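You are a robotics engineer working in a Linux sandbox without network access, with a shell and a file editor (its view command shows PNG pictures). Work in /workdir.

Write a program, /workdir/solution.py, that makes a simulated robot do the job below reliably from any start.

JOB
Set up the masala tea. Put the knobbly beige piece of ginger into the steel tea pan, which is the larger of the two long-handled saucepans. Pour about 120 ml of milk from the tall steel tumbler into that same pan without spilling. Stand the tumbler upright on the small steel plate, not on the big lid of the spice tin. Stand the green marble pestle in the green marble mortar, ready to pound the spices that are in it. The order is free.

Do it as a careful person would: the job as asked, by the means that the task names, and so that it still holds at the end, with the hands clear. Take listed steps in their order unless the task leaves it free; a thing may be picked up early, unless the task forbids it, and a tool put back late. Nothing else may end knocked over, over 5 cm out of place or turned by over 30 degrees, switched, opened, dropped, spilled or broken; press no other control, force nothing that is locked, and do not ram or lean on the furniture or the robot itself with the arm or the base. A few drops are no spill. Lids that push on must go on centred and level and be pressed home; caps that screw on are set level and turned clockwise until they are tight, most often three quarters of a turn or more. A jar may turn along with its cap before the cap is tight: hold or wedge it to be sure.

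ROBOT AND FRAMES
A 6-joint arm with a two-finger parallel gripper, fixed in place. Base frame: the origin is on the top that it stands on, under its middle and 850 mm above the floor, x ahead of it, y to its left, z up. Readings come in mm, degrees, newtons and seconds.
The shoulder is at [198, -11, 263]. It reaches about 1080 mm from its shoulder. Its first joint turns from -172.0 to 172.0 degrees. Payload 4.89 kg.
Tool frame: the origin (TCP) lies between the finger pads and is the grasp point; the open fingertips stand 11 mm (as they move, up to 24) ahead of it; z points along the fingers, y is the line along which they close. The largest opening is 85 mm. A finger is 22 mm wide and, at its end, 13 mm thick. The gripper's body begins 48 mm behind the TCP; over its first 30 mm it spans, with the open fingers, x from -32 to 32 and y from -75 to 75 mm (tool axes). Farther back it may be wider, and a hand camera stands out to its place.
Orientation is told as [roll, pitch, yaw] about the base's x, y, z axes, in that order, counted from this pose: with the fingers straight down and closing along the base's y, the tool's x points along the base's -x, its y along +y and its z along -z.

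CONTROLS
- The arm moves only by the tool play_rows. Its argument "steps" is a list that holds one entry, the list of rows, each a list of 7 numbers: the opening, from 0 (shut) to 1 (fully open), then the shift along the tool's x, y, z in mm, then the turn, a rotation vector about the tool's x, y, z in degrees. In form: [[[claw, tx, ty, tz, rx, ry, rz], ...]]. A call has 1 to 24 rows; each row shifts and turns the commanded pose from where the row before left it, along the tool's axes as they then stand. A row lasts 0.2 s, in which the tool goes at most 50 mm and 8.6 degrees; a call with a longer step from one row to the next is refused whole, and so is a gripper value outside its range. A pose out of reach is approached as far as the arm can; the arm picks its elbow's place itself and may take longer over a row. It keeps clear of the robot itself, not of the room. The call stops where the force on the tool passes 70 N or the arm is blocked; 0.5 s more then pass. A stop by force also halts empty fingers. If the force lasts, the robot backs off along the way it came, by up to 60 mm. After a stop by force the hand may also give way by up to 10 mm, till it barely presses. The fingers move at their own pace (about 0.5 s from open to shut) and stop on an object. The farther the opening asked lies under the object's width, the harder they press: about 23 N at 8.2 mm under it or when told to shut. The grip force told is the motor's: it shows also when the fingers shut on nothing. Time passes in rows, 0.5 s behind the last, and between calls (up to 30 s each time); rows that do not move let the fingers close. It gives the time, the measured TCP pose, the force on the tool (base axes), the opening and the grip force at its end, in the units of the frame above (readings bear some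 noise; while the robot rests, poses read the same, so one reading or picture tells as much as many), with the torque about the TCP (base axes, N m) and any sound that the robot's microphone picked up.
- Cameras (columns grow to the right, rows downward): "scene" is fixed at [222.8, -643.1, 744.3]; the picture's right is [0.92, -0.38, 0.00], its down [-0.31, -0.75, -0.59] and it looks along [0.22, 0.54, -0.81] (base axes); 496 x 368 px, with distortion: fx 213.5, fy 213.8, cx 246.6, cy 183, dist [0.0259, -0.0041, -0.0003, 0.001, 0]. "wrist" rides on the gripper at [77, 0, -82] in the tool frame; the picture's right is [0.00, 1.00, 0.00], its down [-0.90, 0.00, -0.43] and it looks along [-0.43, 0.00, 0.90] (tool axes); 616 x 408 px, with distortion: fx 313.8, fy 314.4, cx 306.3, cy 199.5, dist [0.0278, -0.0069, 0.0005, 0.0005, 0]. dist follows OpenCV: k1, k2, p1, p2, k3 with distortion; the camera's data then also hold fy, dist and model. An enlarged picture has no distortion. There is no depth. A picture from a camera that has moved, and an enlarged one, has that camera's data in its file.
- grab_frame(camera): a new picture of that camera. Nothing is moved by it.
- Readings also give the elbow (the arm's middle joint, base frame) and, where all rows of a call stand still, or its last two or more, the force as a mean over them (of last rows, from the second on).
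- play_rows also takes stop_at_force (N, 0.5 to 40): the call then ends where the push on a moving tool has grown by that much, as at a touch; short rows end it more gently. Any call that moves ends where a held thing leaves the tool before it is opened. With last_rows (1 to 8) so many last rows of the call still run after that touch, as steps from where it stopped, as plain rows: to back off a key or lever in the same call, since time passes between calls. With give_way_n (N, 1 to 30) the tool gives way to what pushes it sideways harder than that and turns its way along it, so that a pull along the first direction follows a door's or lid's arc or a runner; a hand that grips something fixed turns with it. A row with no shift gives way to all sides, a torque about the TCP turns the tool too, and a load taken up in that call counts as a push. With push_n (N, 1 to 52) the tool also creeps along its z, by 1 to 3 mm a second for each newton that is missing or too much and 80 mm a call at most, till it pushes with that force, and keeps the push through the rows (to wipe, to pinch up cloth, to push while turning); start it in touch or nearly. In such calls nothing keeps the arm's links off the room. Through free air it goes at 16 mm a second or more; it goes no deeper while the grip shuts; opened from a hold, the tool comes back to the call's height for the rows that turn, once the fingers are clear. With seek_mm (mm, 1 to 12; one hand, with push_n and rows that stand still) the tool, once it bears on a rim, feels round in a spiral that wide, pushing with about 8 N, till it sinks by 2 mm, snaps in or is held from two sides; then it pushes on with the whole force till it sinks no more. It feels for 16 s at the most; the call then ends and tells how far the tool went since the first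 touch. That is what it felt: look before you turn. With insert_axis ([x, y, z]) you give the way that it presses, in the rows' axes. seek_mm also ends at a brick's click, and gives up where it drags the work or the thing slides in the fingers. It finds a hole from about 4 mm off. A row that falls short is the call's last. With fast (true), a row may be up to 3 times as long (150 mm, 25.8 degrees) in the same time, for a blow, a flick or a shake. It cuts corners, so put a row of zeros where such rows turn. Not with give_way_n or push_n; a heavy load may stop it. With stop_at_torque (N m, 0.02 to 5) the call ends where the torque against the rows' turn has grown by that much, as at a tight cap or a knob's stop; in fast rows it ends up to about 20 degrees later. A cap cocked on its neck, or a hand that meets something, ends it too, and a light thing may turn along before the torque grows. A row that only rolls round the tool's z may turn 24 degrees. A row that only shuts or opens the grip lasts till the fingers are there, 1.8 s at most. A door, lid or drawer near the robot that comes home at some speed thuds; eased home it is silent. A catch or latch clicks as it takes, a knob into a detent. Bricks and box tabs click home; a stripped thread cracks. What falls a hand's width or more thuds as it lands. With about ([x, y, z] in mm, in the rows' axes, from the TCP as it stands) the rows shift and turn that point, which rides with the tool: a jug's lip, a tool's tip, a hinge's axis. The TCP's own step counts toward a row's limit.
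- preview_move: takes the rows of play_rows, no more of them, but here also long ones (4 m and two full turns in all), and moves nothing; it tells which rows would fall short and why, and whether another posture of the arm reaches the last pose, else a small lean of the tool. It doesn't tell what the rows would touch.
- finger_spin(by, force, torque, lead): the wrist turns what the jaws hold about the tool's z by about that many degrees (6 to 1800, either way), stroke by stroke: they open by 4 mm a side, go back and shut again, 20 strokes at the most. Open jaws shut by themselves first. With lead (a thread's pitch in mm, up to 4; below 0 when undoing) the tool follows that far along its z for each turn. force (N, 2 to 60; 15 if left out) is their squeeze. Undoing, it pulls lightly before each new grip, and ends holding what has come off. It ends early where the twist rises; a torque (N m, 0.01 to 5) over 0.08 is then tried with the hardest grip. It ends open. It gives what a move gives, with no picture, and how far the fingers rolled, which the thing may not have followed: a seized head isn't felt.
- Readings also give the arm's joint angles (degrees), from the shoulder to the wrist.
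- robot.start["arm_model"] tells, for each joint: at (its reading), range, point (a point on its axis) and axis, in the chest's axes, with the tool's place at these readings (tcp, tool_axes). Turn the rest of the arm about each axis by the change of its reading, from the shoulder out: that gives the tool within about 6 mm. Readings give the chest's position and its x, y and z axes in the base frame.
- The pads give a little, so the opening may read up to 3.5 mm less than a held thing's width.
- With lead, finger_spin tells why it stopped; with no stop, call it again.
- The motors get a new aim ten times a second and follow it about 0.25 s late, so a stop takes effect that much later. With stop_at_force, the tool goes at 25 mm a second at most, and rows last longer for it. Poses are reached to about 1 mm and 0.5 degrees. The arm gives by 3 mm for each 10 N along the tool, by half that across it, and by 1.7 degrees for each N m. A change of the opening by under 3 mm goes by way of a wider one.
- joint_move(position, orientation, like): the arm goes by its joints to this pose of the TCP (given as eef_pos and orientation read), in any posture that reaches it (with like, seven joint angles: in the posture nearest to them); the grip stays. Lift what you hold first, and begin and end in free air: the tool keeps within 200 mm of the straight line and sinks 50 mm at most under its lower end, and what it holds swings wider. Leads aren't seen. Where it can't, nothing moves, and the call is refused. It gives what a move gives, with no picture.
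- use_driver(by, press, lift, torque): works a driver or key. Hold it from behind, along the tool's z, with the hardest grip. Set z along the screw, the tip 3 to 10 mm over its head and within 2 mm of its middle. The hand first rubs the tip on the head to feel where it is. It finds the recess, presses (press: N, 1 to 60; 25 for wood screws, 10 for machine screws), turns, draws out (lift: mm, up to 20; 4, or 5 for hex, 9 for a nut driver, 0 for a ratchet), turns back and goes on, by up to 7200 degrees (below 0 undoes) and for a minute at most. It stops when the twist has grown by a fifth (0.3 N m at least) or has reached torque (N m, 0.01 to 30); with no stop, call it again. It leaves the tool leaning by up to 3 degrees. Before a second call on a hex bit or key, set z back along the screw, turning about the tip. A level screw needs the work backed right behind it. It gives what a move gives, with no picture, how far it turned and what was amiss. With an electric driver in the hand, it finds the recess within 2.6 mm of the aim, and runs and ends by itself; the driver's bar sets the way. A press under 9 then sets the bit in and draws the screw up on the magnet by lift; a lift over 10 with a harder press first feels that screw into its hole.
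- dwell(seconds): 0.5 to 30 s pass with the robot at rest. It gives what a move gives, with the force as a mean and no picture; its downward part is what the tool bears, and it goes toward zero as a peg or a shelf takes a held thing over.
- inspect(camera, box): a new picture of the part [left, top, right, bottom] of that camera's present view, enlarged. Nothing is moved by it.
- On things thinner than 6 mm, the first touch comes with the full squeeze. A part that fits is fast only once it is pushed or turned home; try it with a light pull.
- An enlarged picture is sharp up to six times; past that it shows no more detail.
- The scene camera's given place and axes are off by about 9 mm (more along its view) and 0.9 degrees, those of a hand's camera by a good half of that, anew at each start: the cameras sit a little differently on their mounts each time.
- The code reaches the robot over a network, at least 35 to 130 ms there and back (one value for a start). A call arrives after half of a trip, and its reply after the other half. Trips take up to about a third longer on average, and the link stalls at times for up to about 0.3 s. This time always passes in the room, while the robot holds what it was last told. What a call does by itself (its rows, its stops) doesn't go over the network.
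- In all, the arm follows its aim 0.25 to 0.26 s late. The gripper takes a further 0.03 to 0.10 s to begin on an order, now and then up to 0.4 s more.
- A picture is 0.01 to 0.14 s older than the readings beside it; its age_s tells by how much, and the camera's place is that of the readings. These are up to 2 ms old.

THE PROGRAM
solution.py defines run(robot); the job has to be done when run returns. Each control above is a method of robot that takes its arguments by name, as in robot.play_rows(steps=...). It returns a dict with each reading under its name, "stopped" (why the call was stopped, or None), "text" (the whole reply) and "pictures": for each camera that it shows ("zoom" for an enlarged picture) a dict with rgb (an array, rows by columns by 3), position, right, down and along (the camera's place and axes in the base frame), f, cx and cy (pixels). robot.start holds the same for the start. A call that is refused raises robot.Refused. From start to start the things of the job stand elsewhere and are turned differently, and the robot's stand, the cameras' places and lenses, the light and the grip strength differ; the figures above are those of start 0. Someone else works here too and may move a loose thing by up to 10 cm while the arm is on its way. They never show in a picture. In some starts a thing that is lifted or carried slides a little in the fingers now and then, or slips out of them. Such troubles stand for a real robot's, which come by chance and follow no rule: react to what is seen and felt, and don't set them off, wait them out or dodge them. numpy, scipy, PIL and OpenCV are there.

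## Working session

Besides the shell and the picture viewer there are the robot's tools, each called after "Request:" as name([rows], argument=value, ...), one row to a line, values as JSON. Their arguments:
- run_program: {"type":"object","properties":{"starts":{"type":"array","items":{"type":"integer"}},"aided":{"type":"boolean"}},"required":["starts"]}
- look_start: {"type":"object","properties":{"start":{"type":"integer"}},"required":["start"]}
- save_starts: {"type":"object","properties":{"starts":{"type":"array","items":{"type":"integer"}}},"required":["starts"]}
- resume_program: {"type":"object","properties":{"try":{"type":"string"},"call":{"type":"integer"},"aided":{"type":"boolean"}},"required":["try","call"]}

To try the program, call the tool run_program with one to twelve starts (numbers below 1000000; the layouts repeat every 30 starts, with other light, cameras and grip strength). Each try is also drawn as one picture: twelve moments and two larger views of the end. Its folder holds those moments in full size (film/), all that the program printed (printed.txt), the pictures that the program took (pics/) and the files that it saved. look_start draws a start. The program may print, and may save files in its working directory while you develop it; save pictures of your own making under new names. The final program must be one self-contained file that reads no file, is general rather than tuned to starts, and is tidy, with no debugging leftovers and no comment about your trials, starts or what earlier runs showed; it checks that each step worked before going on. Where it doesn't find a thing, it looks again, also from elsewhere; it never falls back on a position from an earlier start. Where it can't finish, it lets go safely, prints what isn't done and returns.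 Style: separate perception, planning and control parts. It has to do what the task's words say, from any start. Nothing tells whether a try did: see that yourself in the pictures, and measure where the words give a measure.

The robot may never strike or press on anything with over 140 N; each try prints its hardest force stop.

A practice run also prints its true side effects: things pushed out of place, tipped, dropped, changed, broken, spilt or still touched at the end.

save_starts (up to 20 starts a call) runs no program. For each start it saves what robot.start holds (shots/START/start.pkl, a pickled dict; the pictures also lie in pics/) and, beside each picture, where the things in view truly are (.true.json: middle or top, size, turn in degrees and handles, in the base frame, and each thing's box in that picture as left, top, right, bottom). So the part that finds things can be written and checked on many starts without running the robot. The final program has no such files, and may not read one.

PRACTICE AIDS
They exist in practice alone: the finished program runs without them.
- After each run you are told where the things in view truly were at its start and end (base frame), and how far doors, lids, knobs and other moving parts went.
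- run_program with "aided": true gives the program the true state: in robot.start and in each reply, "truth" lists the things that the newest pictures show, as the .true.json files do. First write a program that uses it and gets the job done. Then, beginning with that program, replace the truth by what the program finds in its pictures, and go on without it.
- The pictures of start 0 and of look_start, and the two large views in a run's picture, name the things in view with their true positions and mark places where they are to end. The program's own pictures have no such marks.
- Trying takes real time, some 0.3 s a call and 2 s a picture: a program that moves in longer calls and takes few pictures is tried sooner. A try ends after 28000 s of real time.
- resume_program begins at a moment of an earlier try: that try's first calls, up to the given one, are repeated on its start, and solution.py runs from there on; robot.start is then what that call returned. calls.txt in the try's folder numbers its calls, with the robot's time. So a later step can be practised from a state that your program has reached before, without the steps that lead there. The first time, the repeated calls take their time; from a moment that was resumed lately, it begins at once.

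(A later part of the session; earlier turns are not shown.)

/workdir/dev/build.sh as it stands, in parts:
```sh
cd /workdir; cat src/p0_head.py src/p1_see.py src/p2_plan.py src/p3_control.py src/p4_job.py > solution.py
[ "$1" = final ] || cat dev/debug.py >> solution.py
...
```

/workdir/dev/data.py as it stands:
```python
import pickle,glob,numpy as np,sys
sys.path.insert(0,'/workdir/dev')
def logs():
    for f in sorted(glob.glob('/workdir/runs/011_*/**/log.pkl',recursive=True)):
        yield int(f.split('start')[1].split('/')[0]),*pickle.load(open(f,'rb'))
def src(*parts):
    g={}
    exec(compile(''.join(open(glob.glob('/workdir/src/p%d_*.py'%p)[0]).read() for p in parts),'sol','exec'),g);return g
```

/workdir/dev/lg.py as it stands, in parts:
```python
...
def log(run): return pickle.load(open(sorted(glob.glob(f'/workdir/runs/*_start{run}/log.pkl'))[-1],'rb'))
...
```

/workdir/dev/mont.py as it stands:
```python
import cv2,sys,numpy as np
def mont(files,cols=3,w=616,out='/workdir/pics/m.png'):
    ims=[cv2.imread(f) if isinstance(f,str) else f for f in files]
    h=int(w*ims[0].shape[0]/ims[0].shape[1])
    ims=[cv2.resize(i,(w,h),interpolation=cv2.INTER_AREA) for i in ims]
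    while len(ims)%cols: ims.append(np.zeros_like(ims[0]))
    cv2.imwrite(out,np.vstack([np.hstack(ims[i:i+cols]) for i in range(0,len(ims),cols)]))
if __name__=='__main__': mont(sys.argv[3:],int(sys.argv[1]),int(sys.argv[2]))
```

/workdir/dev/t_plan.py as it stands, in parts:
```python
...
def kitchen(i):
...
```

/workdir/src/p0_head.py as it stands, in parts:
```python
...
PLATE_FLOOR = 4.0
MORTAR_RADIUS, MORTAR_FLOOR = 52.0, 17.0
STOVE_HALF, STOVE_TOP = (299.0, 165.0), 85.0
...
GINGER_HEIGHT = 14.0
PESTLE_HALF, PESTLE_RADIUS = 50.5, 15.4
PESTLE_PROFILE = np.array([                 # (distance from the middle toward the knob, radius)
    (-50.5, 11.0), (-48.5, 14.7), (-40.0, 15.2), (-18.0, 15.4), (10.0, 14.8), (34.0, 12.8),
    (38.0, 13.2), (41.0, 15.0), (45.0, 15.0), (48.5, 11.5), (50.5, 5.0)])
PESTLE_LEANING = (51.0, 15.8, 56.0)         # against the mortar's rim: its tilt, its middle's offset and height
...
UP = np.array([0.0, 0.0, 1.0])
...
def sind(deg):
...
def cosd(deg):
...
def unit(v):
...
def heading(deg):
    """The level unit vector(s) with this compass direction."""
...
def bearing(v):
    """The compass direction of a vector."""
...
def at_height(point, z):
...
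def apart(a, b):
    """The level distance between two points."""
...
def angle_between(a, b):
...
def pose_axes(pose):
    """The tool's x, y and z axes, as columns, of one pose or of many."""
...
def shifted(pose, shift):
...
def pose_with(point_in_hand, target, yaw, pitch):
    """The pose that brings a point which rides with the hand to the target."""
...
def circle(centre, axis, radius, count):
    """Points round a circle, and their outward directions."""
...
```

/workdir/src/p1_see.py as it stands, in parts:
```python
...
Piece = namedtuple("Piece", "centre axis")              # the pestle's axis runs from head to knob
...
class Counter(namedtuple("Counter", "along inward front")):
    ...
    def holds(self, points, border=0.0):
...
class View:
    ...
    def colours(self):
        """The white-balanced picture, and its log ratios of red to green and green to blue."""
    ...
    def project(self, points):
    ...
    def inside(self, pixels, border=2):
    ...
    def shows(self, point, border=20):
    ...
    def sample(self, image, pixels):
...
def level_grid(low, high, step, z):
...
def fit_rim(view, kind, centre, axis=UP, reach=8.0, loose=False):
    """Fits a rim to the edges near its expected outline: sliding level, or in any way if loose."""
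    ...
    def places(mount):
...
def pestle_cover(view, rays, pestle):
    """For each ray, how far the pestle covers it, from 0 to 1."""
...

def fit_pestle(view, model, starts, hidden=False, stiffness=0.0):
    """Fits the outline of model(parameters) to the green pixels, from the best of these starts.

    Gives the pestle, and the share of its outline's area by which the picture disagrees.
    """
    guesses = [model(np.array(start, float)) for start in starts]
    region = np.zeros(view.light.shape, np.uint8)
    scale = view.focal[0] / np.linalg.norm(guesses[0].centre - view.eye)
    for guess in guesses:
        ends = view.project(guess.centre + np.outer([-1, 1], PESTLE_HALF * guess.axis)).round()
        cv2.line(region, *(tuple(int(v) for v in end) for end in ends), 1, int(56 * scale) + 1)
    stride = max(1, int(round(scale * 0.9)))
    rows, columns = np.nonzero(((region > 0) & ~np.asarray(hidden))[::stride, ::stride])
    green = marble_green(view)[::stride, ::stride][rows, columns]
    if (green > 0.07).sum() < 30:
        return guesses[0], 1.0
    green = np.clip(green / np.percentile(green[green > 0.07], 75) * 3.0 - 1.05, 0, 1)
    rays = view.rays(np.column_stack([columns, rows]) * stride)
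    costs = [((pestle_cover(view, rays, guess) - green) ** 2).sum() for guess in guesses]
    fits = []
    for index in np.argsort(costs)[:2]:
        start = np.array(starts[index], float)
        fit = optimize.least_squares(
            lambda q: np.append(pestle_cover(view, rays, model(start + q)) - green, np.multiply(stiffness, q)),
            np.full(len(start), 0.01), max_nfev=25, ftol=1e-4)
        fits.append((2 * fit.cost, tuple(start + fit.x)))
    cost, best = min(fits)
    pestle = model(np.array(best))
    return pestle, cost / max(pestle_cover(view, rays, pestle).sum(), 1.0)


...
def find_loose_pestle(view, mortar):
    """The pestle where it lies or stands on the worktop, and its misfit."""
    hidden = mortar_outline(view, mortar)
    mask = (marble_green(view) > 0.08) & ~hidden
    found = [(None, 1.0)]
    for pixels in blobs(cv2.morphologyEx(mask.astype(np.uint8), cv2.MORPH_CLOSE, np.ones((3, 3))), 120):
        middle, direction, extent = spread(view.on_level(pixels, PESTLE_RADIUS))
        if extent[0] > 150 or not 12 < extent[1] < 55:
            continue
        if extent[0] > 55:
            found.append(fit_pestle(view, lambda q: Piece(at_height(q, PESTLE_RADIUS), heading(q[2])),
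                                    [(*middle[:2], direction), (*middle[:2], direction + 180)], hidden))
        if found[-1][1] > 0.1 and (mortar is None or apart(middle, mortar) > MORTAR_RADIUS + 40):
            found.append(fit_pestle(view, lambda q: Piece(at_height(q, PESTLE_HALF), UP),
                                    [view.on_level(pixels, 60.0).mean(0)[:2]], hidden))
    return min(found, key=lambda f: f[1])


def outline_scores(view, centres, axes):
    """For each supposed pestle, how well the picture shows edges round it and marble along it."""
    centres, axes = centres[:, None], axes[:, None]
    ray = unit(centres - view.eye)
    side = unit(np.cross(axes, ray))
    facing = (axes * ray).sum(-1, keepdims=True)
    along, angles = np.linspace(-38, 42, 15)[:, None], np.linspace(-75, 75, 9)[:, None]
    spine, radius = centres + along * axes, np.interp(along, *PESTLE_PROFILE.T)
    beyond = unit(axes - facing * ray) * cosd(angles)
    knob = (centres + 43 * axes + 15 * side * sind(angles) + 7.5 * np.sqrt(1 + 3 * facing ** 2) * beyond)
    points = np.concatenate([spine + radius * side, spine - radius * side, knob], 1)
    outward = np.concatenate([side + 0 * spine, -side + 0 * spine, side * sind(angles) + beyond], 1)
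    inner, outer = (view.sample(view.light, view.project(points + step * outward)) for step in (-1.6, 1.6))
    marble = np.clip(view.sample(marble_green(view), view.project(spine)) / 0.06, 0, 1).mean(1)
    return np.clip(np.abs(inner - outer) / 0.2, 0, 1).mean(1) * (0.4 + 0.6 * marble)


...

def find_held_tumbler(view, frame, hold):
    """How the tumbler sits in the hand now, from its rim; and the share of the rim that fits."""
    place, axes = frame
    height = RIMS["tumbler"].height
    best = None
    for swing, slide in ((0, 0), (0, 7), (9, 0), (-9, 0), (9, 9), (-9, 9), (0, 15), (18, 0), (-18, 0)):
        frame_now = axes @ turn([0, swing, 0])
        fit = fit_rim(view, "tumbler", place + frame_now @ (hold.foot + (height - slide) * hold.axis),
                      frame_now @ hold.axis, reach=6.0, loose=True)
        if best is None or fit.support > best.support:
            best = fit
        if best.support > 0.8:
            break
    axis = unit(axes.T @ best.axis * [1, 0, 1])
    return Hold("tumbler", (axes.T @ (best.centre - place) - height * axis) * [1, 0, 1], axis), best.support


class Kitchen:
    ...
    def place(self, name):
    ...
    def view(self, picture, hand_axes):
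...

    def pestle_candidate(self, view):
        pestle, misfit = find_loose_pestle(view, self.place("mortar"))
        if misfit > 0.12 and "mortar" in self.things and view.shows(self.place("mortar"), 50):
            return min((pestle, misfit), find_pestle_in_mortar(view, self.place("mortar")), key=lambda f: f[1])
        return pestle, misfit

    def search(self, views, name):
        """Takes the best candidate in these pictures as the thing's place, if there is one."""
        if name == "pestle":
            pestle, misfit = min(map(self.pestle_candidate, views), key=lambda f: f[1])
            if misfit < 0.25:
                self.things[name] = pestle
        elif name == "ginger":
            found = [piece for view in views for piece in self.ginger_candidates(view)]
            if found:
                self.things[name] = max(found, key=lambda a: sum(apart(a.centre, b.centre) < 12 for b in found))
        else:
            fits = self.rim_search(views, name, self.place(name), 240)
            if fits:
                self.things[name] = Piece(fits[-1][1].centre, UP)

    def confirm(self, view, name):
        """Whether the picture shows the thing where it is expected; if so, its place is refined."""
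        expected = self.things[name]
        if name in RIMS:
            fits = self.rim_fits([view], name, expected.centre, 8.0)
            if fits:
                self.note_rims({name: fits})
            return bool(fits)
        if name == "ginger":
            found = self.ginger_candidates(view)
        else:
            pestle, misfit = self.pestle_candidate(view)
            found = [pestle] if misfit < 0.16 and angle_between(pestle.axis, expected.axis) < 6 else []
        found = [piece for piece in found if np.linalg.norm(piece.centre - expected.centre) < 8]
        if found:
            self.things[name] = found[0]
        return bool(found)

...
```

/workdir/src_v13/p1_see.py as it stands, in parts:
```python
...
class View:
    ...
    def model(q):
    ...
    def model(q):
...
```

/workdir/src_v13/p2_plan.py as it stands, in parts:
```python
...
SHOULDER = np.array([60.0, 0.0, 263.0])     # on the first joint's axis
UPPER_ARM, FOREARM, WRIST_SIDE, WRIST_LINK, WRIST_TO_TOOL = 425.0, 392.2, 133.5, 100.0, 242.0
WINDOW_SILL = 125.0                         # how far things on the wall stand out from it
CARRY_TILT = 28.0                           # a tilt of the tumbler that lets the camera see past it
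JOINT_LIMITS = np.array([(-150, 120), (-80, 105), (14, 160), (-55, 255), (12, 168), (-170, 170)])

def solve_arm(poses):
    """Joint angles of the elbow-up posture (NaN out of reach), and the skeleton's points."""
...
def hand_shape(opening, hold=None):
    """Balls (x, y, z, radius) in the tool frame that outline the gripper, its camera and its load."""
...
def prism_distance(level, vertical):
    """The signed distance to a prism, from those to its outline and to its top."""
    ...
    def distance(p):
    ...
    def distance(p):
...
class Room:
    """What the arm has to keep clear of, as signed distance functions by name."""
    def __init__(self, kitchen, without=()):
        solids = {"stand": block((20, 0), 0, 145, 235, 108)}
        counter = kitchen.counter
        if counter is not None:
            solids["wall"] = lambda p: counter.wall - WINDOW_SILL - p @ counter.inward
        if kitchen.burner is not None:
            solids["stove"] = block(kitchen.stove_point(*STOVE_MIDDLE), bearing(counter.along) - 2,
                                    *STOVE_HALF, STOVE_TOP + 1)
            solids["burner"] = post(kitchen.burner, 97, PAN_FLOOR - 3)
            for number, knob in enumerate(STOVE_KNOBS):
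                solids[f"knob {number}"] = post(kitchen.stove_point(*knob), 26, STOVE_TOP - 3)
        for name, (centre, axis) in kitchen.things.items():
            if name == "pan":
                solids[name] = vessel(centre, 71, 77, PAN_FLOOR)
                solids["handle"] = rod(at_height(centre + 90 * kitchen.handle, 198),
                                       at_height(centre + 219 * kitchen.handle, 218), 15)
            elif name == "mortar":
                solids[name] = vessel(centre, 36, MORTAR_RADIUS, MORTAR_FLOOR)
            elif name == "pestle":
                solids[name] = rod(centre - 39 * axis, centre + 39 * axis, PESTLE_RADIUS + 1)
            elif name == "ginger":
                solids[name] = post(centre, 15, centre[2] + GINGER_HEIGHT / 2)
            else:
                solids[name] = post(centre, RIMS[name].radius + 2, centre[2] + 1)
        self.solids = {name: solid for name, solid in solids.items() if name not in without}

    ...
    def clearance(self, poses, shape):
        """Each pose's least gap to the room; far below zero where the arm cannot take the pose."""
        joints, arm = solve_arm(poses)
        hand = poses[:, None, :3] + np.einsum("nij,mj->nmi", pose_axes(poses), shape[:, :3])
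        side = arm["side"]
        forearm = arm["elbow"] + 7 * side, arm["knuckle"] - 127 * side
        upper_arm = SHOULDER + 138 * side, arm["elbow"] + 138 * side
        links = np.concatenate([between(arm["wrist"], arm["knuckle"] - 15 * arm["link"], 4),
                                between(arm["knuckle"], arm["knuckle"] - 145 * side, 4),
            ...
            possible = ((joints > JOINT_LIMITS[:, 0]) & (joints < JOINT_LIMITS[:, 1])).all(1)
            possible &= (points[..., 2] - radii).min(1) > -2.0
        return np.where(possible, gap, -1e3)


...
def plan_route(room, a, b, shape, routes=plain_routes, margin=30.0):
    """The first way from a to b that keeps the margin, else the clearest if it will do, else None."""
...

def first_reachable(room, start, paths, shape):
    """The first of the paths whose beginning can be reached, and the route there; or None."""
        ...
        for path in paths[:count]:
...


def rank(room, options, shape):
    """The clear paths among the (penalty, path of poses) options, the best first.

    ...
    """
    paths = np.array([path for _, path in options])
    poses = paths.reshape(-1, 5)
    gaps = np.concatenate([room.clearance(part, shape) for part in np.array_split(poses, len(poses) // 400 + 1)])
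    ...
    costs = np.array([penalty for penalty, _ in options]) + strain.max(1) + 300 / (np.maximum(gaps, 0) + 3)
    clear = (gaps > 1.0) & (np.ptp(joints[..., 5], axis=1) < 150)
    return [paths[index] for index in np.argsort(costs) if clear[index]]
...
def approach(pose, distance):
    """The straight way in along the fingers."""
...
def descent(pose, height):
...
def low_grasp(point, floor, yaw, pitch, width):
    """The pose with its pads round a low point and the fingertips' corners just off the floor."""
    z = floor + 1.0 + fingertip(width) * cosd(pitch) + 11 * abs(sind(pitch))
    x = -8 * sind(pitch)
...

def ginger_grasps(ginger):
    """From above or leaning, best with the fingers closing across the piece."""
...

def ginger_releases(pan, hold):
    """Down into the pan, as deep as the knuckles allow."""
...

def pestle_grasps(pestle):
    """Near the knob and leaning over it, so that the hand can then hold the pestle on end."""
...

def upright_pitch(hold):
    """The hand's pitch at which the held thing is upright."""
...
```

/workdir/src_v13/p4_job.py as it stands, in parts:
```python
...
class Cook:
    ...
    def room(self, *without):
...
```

```bash
cd /workdir && python3 - <<'E'
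p='src/p1_see.py';s=open(p).read()
a=s.index('def outline_scores');b=s.index('def find_held_tumbler')
s=s[:a]+'''def outline_contrast(view, image, centres, axes):
    """For each supposed pestle, how much higher the image is on it than just beside it."""
    centres, axes = centres[:, None], axes[:, None]
    ray = unit(centres - view.eye)
    side, facing = unit(np.cross(axes, ray)), (axes * ray).sum(-1, keepdims=True)
    along, angles = np.linspace(-38, 42, 15)[:, None], np.linspace(-75, 75, 9)[:, None]
    spine, radius = centres + along * axes, np.interp(along, *PESTLE_PROFILE.T)
    across, beyond = side * sind(angles), unit(axes - facing * ray) * cosd(angles)
    knob = centres + 43 * axes + 15 * across + 7.5 * np.sqrt(1 + 3 * facing ** 2) * beyond

    def step(points, outward):
        inner, outer = (view.sample(image, view.project(points + d * outward)) for d in (-2.2, 2.2))
        return (inner - outer).sum(1)

    length = np.sqrt(1 - facing.ravel() ** 2)
    flanks = step(spine + radius * side, side) + step(spine - radius * side, -side)
    contrast = (length * flanks + step(knob, across + beyond)) / (length * 2 * len(along) + 2 * len(angles))
    return contrast * view.sample(image, view.project(spine)).mean(1)


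def find_pestle_in_mortar(view, mortar):
    """The pestle standing or leaning head down in the mortar, and its misfit.

    It shows as being as green as the mortar's top, against the duller inside.
    """
    rgb = view.colours()[0]
    green = rgb[..., 1] - rgb[..., 0]
    top = np.median(view.sample(green, view.project(circle(mortar, UP, MORTAR_TOP_RADIUS, 24)[0][None])))
    tilt, offset, height = PESTLE_LEANING
    upright = level_grid(mortar[:2] - 15, mortar[:2] + 16, 1.5, MORTAR_FLOOR + PESTLE_HALF + 1).reshape(-1, 3)
    way, ahead, aside = (v.reshape(-1, 1) for v in np.meshgrid(np.arange(0.0, 360.0, 2.0), [-3, 0, 3],
                                                               np.linspace(-3, 3, 5)))
    toward = heading(way.ravel())
    centres = np.vstack([upright, at_height(mortar, height) + (offset + ahead) * toward + aside * np.cross(UP, toward)])
    axes = np.vstack([np.tile(UP, (len(upright), 1)), UP * cosd(tilt) + toward * sind(tilt)])
    contrast = outline_contrast(view, np.clip(1.2 * green / max(top, 3.0), 0, 1), centres, axes)
    best = np.argmax(contrast)
    return Piece(centres[best], axes[best]), 0.024 / max(contrast[best], 0.024)


'''+s[b:]
# the colour fit is now only for a pestle on the worktop
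s=s.replace("def fit_pestle(view, model, starts, hidden=False, stiffness=0.0):","def fit_pestle(view, model, starts, hidden):")
s=s.replace("~np.asarray(hidden))[::stride","~hidden)[::stride")
s=s.replace('''    costs = [((pestle_cover(view, rays, guess) - green) ** 2).sum() for guess in guesses]
    fits = []
    for index in np.argsort(costs)[:2]:
        start = np.array(starts[index], float)
        fit = optimize.least_squares(
            lambda q: np.append(pestle_cover(view, rays, model(start + q)) - green, np.multiply(stiffness, q)),
            np.full(len(start), 0.01), max_nfev=25, ftol=1e-4)
''','''    fits = []
    for start in np.array(starts, float):
        fit = optimize.least_squares(lambda q: pestle_cover(view, rays, model(start + q)) - green,
                                     np.full(len(start), 0.01), max_nfev=25, ftol=1e-4)
''')
open(p,'w').write(s)
p='src/p0_head.py';s=open(p).read()
s=s.replace("MORTAR_RADIUS, MORTAR_FLOOR = 52.0, 17.0","MORTAR_RADIUS, MORTAR_TOP_RADIUS, MORTAR_FLOOR = 52.0, 45.0, 17.0")
open(p,'w').write(s)
E
cd dev; export OMP_NUM_THREADS=1 OPENBLAS_NUM_THREADS=1;  python3 t_mor2.py; grep -n "def fit_pestle" -A28 ../src/p1_see.py; cat ../runs/015_start19/printed.txt | head -12 | cut -c1-400
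```

```text
pos near 66:46=0.04/50 66:47=0.04/50 67:37=0.04/0 67:38=0.04/0 70:58=0.04/50 70:60=0.04/50 70:62=0.04/50 72:43=0.04/50 72:53=0.04/50 72:54=0.04/50 72:55=0.04/50 72:56=0.04/50 72:58=0.04/50 72:64=0.04/50 72:65=0.04/50 72:66=0.04/50 72:67=0.04/50 72:70=0.04/50 61:53=0.05/50 61:54=0.05/50 70:59=0.05/50 70:64=0.05/50 70:66=0.05/50 72:44=0.05/50 72:69=0.05/50 64:40=0.06/50 64:41=0.06/50 70:63=0.06/50 71:49=0.06/0 72:57=0.06/50 72:59=0.06/50 63:41=0.07/50 63:42=0.07/50 72:68=0.07/50 61:47=0.09/50 61:48=0.09/50 70:65=0.09/50 71:43=0.09/50 71:50=0.09/50 66:41=0.10/50 70:61=0.10/50 71:44=0.10/50 66:40=0.11/50 70:53=0.12/50 70:52=0.13/50
pos far 61:49=0.05/50 66:42=0.05/50 66:43=0.05/50 66:45=0.05/50 70:54=0.05/50 72:45=0.05/50 72:51=0.05/50 72:52=0.05/50 72:60=0.05/50 61:50=0.06/50 70:55=0.06/50 72:46=0.06/50 72:50=0.06/50 72:61=0.06/50 71:46=0.07/0 71:45=0.08/50 72:48=0.10/50 72:63=0.10/50 61:52=0.18/50 71:48=0.23/0 70:57=0.25/50
neg near 66:7=0.30/50 63:31=0.32/0 61:23=0.34/0 68:32=0.34/0 68:31=0.35/0 67:31=0.38/0 68:55=0.38/0 63:32=0.39/0 63:33=0.40/50 72:38=0.41/50 67:32=0.44/0 68:33=0.45/50 64:7=0.47/50 68:39=0.50/0 70:39=0.51/50 71:7=0.52/50 71:21=0.52/50 71:36=0.52/50 67:33=0.54/50 71:37=0.55/50 70:32=0.58/50 70:40=0.59/50 70:4
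neg far 70:12=0.09/50 67:10=0.11/0 61:12=0.13/50 67:11=0.14/0 66:30=0.15/0 64:12=0.17/50 64:31=0.17/50 66:15=0.21/0 66:31=0.23/50 71:20=0.23/0 72:19=0.23/50 66:12=0.24/50 66:34=0.24/0 64:15=0.26/0 64:34=0.27/0 68:45=0.28/0 68:51=0.28/0 61:38=0.31/50 68:35=0.31/0 70:27=0.31/50 71:17=0.32/0 61:19=0.33/50 61:9
320:def fit_pestle(view, model, starts, hidden):
321-    """Fits the outline of model(parameters) to the green pixels, from the best of these starts.
322-
323-    Gives the pestle, and the share of its outline's area by which the picture disagrees.
324-    """
325-    guesses = [model(np.array(start, float)) for start in starts]
326-    region = np.zeros(view.light.shape, np.uint8)
327-    scale = view.focal[0] / np.linalg.norm(guesses[0].centre - view.eye)
328-    for guess in guesses:
329-        ends = view.project(guess.centre + np.outer([-1, 1], PESTLE_HALF * guess.axis)).round()
330-        cv2.line(region, *(tuple(int(v) for v in end) for end in ends), 1, int(56 * scale) + 1)
331-    stride = max(1, int(round(scale * 0.9)))
332-    rows, columns = np.nonzero(((region > 0) & ~hidden)[::stride, ::stride])
333-    green = marble_green(view)[::stride, ::stride][rows, columns]
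334-    if (green > 0.07).sum() < 30:
335-        return guesses[0], 1.0
336-    green = np.clip(green / np.percentile(green[green > 0.07], 75) * 3.0 - 1.05, 0, 1)
337-    rays = view.rays(np.column_stack([columns, rows]) * stride)
338-    fits = []
339-    for start in np.array(starts, float):
340-        fit = optimize.least_squares(lambda q: pestle_cover(view, rays, model(start + q)) - green,
341-                                     np.full(len(start), 0.01), max_nfev=25, ftol=1e-4)
342-        fits.append((2 * fit.cost, tuple(start + fit.x)))
343-    cost, best = min(fits)
344-    pestle = model(np.array(best))
345-    return pestle, cost / max(pestle_cover(view, rays, pestle).sum(), 1.0)
346-
347-
348-def mortar_outline(view, mortar):
330 120 row 15 [  83. -329.  120.] robot's body 10.0 [-110.   -2.  148.]
330 250 row 15 [  83. -329.  250.] robot's body 8.0 [-110.  -21.  136.]
330 380 row 15 [  83. -329.  380.] robot's body 8.0 [-110.  -27.  120.]
330 480 row 15 [  83. -329.  480.] robot's body 8.0 [-110.  -26.  104.]
330 560 row 13 [ 117. -325.  560.] robot's body 3.0 [-104.  -22.   91.]
420 120 row 17 [  45. -420.  120.] robot's body 6.0 [-111.   10.  135.]
420 250 row 17 [  45. -420.  250.] robot's body 22.0 [-111.   -6.  125.]
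420 380 row 16 [  67. -420.  380.] robot's body 4.0 [-108.  -12.  110.]
420 480 row 16 [  67. -420.  480.] robot's body 6.0 [-108.  -12.   96.]
420 560 row 16 [  67. -420.  560.] robot's body 6.0 [-108.  -10.   82.]
520 120 row 18 [  15. -518.  120.] robot's body 10.0 [-110.   21.  119.]
520 250 row 20 [ -39. -510.  250.] robot's body 13.0 [-116.    8.  111.]
```

```bash
cd /workdir/dev; export OMP_NUM_THREADS=1 OPENBLAS_NUM_THREADS=1; python3 - <<'E'
from lg import *
L=log(66)
for i in (40,41):
    e=L[i];v=view(e);m=e['things']['mortar'][0];p,mis=find_loose_pestle(v,m);print(p,mis,m,v.project(p.centre))
E
python3 lg.py 66:40 70:12 67:10 61:12
```

```text
Piece(centre=array([  4.2, 407.9,  15.4]), axis=array([0.9, 0.3, 0. ])) 0.07793506436592292 [687.5 -98.9  54. ] [ 4.7 16.3]
Piece(centre=array([ 32. , 390.2,  15.4]), axis=array([1. , 0.1, 0. ])) 0.16581211472488197 [687.2 -99.5  54. ] [20.7 24.7]
```

View /workdir/pics/m.png

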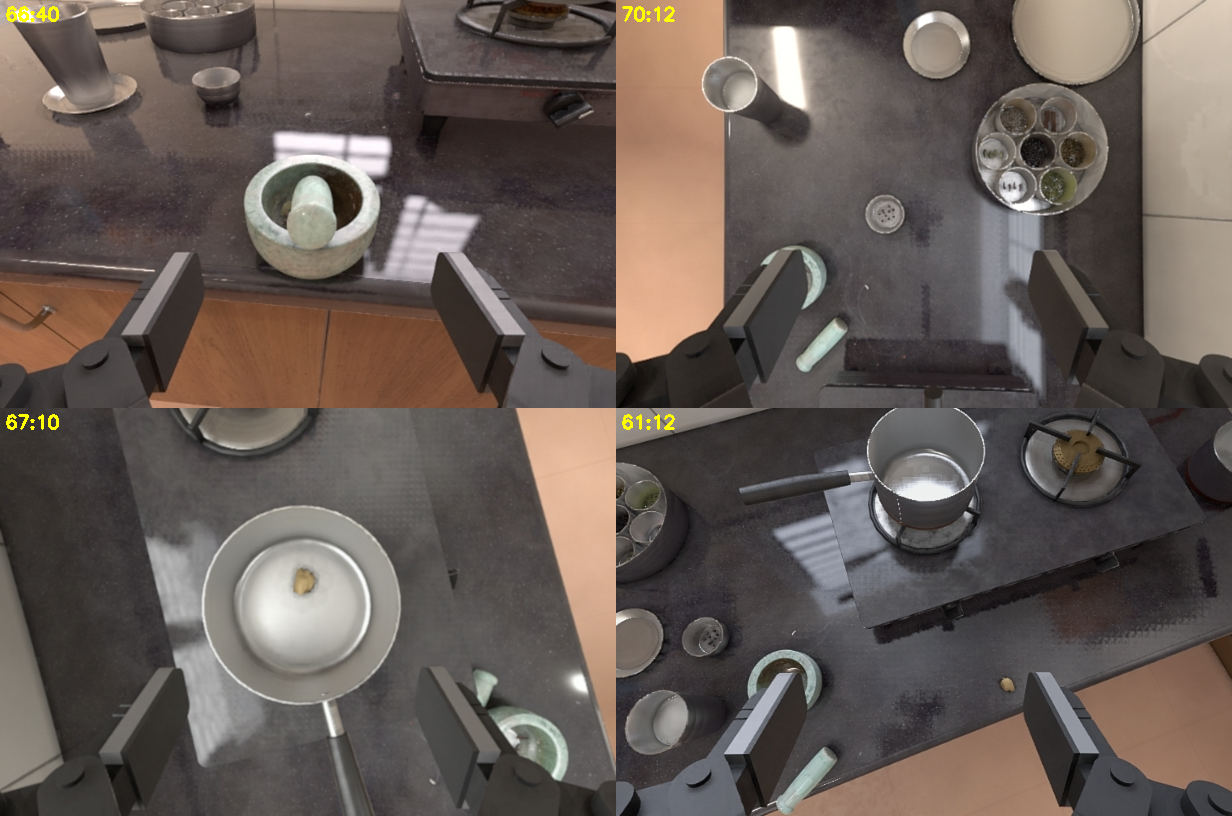

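```bash
cd /workdir && python3 - <<'E'
p='src/p1_see.py';s=open(p).read()
s=s.replace("if extent[0] > 150 or not 12 < extent[1] < 55:","if extent[0] > 150 or not 12 < extent[1] < 55 or not view.inside(pixels).all():")
a=s.index("    def pestle_candidate");b=s.index("    def search(")
s=s[:a]+'''    def pestle_candidate(self, views):
        """The pestle's best fit in these pictures and its misfit: on the worktop, or else in the mortar."""
        mortar = self.place("mortar")
        found = [find_loose_pestle(view, mortar) for view in views]
        if mortar is not None and all(misfit > 0.12 for _, misfit in found):
            found += [find_pestle_in_mortar(view, mortar) for view in views
                      if view.shows(mortar, 50) and fit_rim(view, "mortar", mortar).support > 0.7]
        return min(found, key=lambda f: f[1])

'''+s[b:]
s=s.replace("pestle, misfit = min(map(self.pestle_candidate, views), key=lambda f: f[1])","pestle, misfit = self.pestle_candidate(views)")
s=s.replace("pestle, misfit = self.pestle_candidate(view)","pestle, misfit = self.pestle_candidate([view])")
s=s.replace('''        if found:
            self.things[name] = found[0]
        return bool(found)
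''','''        if found:
            from_above = angle_between(unit(view.eye - expected.centre), UP) < 12
            self.things[name] = found[0] if name == "pestle" or from_above else Piece(found[0].centre, expected.axis)
        return bool(found)
''')
open(p,'w').write(s)

p='src/p2_plan.py';s=open(p).read()
s=s.replace("JOINT_LIMITS = np.array([(-150, 120), (-80, 105), (14, 160),","JOINT_LIMITS = np.array([(-102, 120), (-80, 105), (14, 152),")
s=s.replace('''WINDOW_SILL = 125.0                         # how far things on the wall stand out from it
''','''WINDOW_SILL = 125.0                         # how far things on the wall stand out from it
CLUTTER_DEPTH, CLUTTER_TOP = 235.0, 170.0   # the strip along the wall where other things stand
''')
s=s.replace('''            solids["wall"] = lambda p: counter.wall - WINDOW_SILL - p @ counter.inward
''','''            solids["wall"] = lambda p: counter.wall - WINDOW_SILL - p @ counter.inward
            solids["clutter"] = lambda p: prism_distance(counter.wall - CLUTTER_DEPTH - p @ counter.inward,
                                                         p[..., 2] - CLUTTER_TOP)
''')
s=s.replace("possible &= (points[..., 2] - radii).min(1) > -2.0","possible &= (points[..., 2] - radii).min(1) > -2.5")
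a=s.index("def first_reachable");b=s.index("def rank(")
s=s[:a]+'''def ways_to(room, start, paths, shape):
    """Each of the paths whose beginning can be reached, with the route there."""
    for routes, count in ((plain_routes, 20), (sidestep_routes, 4)):
        for path in paths[:count]:
            route = plan_route(room, start, path[0], shape, routes)
            if route is not None:
                yield path, route


'''+s[b:]
s=s.replace('''    paths = np.array([path for _, path in options])
''','''    if not options:
        return []
    paths = np.array([path for _, path in options])
''')
s=s.replace('''corners just off the floor."""
    z = floor + 1.0 + fingertip''','''corners about at the floor."""
    z = floor + fingertip''')
a=s.index("def ginger_grasps");b=s.index("def ginger_releases")
s=s[:a]+'''def ginger_grasps(ginger, pitches=(0, 8, -8, 16, -16, 24, -24, 36, -36)):
    """Best from straight above, with the fingers closing across the piece."""
    floor = ginger.centre[2] - GINGER_HEIGHT / 2
    return [(1.2 * abs(pitch) + 12 * abs(sind(2 * swing)) + 20 * abs(sind(swing)),
             approach(low_grasp(ginger.centre, floor + 0.3, bearing(ginger.axis) + swing, pitch, 20), 70))
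            for swing in np.arange(0.0, 360.0, 15.0) for pitch in pitches]


def firm_ginger_grasps(ginger):
    """Without the leaning ones, which only get the piece with the pads' corners."""
    return ginger_grasps(ginger, (0, 8, -8))


def ginger_rakes(ginger, way):
    """Down beyond the piece, along the worktop so as to shove it by way, and up again."""
    floor = ginger.centre[2] - GINGER_HEIGHT / 2
    options = []
    for flip, pitch in ((180, 22), (180, 30), (180, 38), (0, -22), (0, -30), (0, -38)):
        behind = low_grasp(ginger.centre - 34 * unit(way), floor + 1.5, bearing(way) + flip, pitch, RAKE_OPENING)
        end = shifted(behind, way + 14 * unit(way))
        options.append((0.3 * abs(pitch), [shifted(behind, 60 * UP), *np.linspace(behind, end, 8),
                                           shifted(end, 40 * UP - 15 * unit(way))]))
    return options


'''+s[b:]
s=s.replace('''CARRY_TILT = 28.0 ''','''RAKE_OPENING = 7.0
CARRY_TILT = 28.0 ''')
a=s.index("def pestle_grasps");b=s.index("def upright_pitch")
s=s[:a]+'''def pestle_grasps(pestle, places=(22, 14, 28, 34), leans=(42, 50, 35, 58, 28)):
    """On the shaft and leaning over the knob, so that the hand can then hold the pestle on end."""
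    rise = np.degrees(np.arcsin(np.clip(pestle.axis[2], -1, 1)))
    options = []
    for yaw in np.arange(0.0, 360.0, 15.0) if rise > 80 else [bearing(-pestle.axis)]:
        for along in places:
            point = pestle.centre + along * pestle.axis
            for lean in leans:
                for flip, pitch in ((0, lean - rise), (180, rise - lean))[:1 + (min(leans) == 0)]:
                    pose = (low_grasp(point, 2.0, yaw + flip, pitch, 30) if point[2] < 20
                            else pose_with(np.array([0, 0, 12.0]), point, yaw + flip, pitch))
                    penalty = 1.2 * abs(along - places[0]) + 0.7 * abs(lean - leans[0])
                    options += [(penalty, approach(pose, 75)), (penalty + 3, descent(pose, 75))]
    return options


def pestle_drags(pestle, way):
    """Any grasp, if only by the knob; along the worktop by way; and up again."""
    grasps = pestle_grasps(pestle, (22, 14, 28, 34, 38, 42), (28, 42, 35, 21, 14, 7, 0))
    return [(penalty, [*path, *(shifted(path[-1], share * way + 1.5 * UP) for share in np.linspace(0.2, 1, 5)),
                       shifted(path[0], way)]) for penalty, path in grasps]


def shifts_to_free(name, thing):
    """Ways in which a thing that is awkward to grasp may be shoved, the shortest first."""
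    if name == "ginger":
        direction, swings = bearing(SHOULDER - thing.centre), (0, 15, -15, 30, -30)
    else:
        direction, swings = bearing(thing.axis), (0, 20, -20)
    return [distance * heading(direction + swing) for distance in (50, 80, 110, 140, 180) for swing in swings]


def plan_shove(room, counter, name, thing, shoves, grasps, shape):
    """Clear paths that shove the thing to a place where one of these grasps has room."""
    for way in shifts_to_free(name, thing):
        track = thing.centre + np.linspace(0.3, 1, 8)[:, None] * way
        ends = thing.centre + 1.2 * way + np.outer([-1, 1], thing.axis) * (PESTLE_HALF if name == "pestle" else 14)
        if (counter.holds(ends, 15).all() and room.distance(track).min() > 18
                and rank(room, grasps(Piece(thing.centre + 0.8 * way, thing.axis)), shape, 3.0)):
            paths = rank(room, shoves(thing, way), shape)
            if paths:
                return paths
    return []


'''+s[b:]
s=s.replace("def rank(room, options, shape):","def rank(room, options, shape, least_gap=1.0):").replace("clear = (gaps > 1.0)","clear = (gaps > least_gap)")
open(p,'w').write(s)
E
cat > dev/t_firm.py <<'E'
from t_plan import *
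for i in range(30):
    k=kitchen(i);o=f'{i}:'
    for n,gr,sh,w in(('ginger',firm_ginger_grasps,ginger_rakes,46),('pestle',pestle_grasps,pestle_drags,39)):
        R=Room(k,(n,));th=k.things[n];P=rank(R,gr(th),hand_shape(w))
        if P:
            p=P[0];o+=f" {n} p{p[-1,4]:.0f} g{R.clearance(p,hand_shape(w)).min():.1f} e{solve_arm(p)[0][:,2].min():.0f}"+(f" s{(p[-1,:3]+12*pose_axes(p[-1])[:,2]-th.centre)@th.axis:.0f}" if n=='pestle' else f" sw{abs(sind(p[-1,3]-bearing(th.axis))):.1f}")
        else:
            t=time.time();P=plan_shove(R,k.counter,n,th,sh,gr,hand_shape(w))
            o+=f" {n} SHOVE "+(f"p{P[0][0,4]:.0f} d{apart(P[0][0],P[0][-1]):.0f} g{R.clearance(P[0],hand_shape(w)).min():.1f} {time.time()-t:.0f}s" if P else 'FAIL')
    print(o)
E
cd dev; export OMP_NUM_THREADS=1 OPENBLAS_NUM_THREADS=1; python3 t_firm.py
```

```text
0: ginger p0 g65.9 e38 sw0.0 pestle p35 g59.1 e39 s18
1: ginger p-8 g69.5 e15 sw0.0 pestle p42 g71.6 e123 s17
2: ginger p0 g70.5 e77 sw0.0 pestle p42 g20.0 e80 s17
3: ginger p8 g18.9 e38 sw0.0 pestle p28 g1.7 e41 s31
4: ginger p0 g43.4 e117 sw0.0 pestle p42 g6.1 e43 s23
5: ginger SHOVE p-30 d49 g8.4 0s pestle p42 g37.4 e114 s17
6: ginger p0 g37.0 e105 sw0.0 pestle p42 g6.1 e43 s23
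7: ginger p0 g71.3 e74 sw0.0 pestle p28 g1.7 e41 s31
8: ginger p0 g45.4 e71 sw0.0 pestle p28 g1.7 e41 s31
9: ginger p0 g17.6 e111 sw0.0 pestle p35 g82.4 e37 s18
10: ginger p0 g27.6 e66 sw0.0 pestle p42 g6.1 e43 s23
11: ginger p0 g17.5 e111 sw1.0 pestle p42 g50.7 e34 s17
12: ginger SHOVE p-38 d79 g11.8 1s pestle p42 g46.2 e40 s17
13: ginger p-8 g68.1 e19 sw1.0 pestle p28 g11.6 e99 s19
14: ginger p0 g79.9 e41 sw0.0 pestle p42 g6.3 e32 s23
15: ginger p0 g23.0 e100 sw0.0 pestle p42 g16.7 e115 s17
16: ginger p0 g11.3 e114 sw0.0 pestle p28 g1.7 e41 s31
17: ginger p0 g19.8 e74 sw0.0 pestle p42 g7.6 e55 s17
18: ginger p0 g60.6 e77 sw0.0 pestle p42 g6.3 e32 s23
19: ginger p0 g72.5 e60 sw0.0 pestle p42 g6.3 e32 s23
20: ginger p0 g24.2 e81 sw0.0 pestle p42 g7.0 e36 s23
21: ginger p-8 g8.0 e101 sw0.9 pestle p42 g7.0 e36 s23
22: ginger p8 g65.9 e39 sw0.0 pestle p28 g31.2 e118 s19
23: ginger p-8 g16.9 e67 sw0.0 pestle p35 g17.2 e133 s18
24: ginger SHOVE p-38 d49 g12.4 0s pestle p28 g75.3 e42 s19
25: ginger SHOVE p-38 d49 g14.7 0s pestle p42 g16.4 e46 s17
26: ginger p0 g42.5 e48 sw0.0 pestle p35 g39.6 e36 s18
27: ginger p0 g40.3 e119 sw0.0 pestle p42 g19.0 e113 s17
28: ginger p0 g35.4 e70 sw0.0 pestle p42 g13.0 e94 s23
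29: ginger p0 g21.0 e114 sw0.3 pestle p42 g18.7 e42 s17
```

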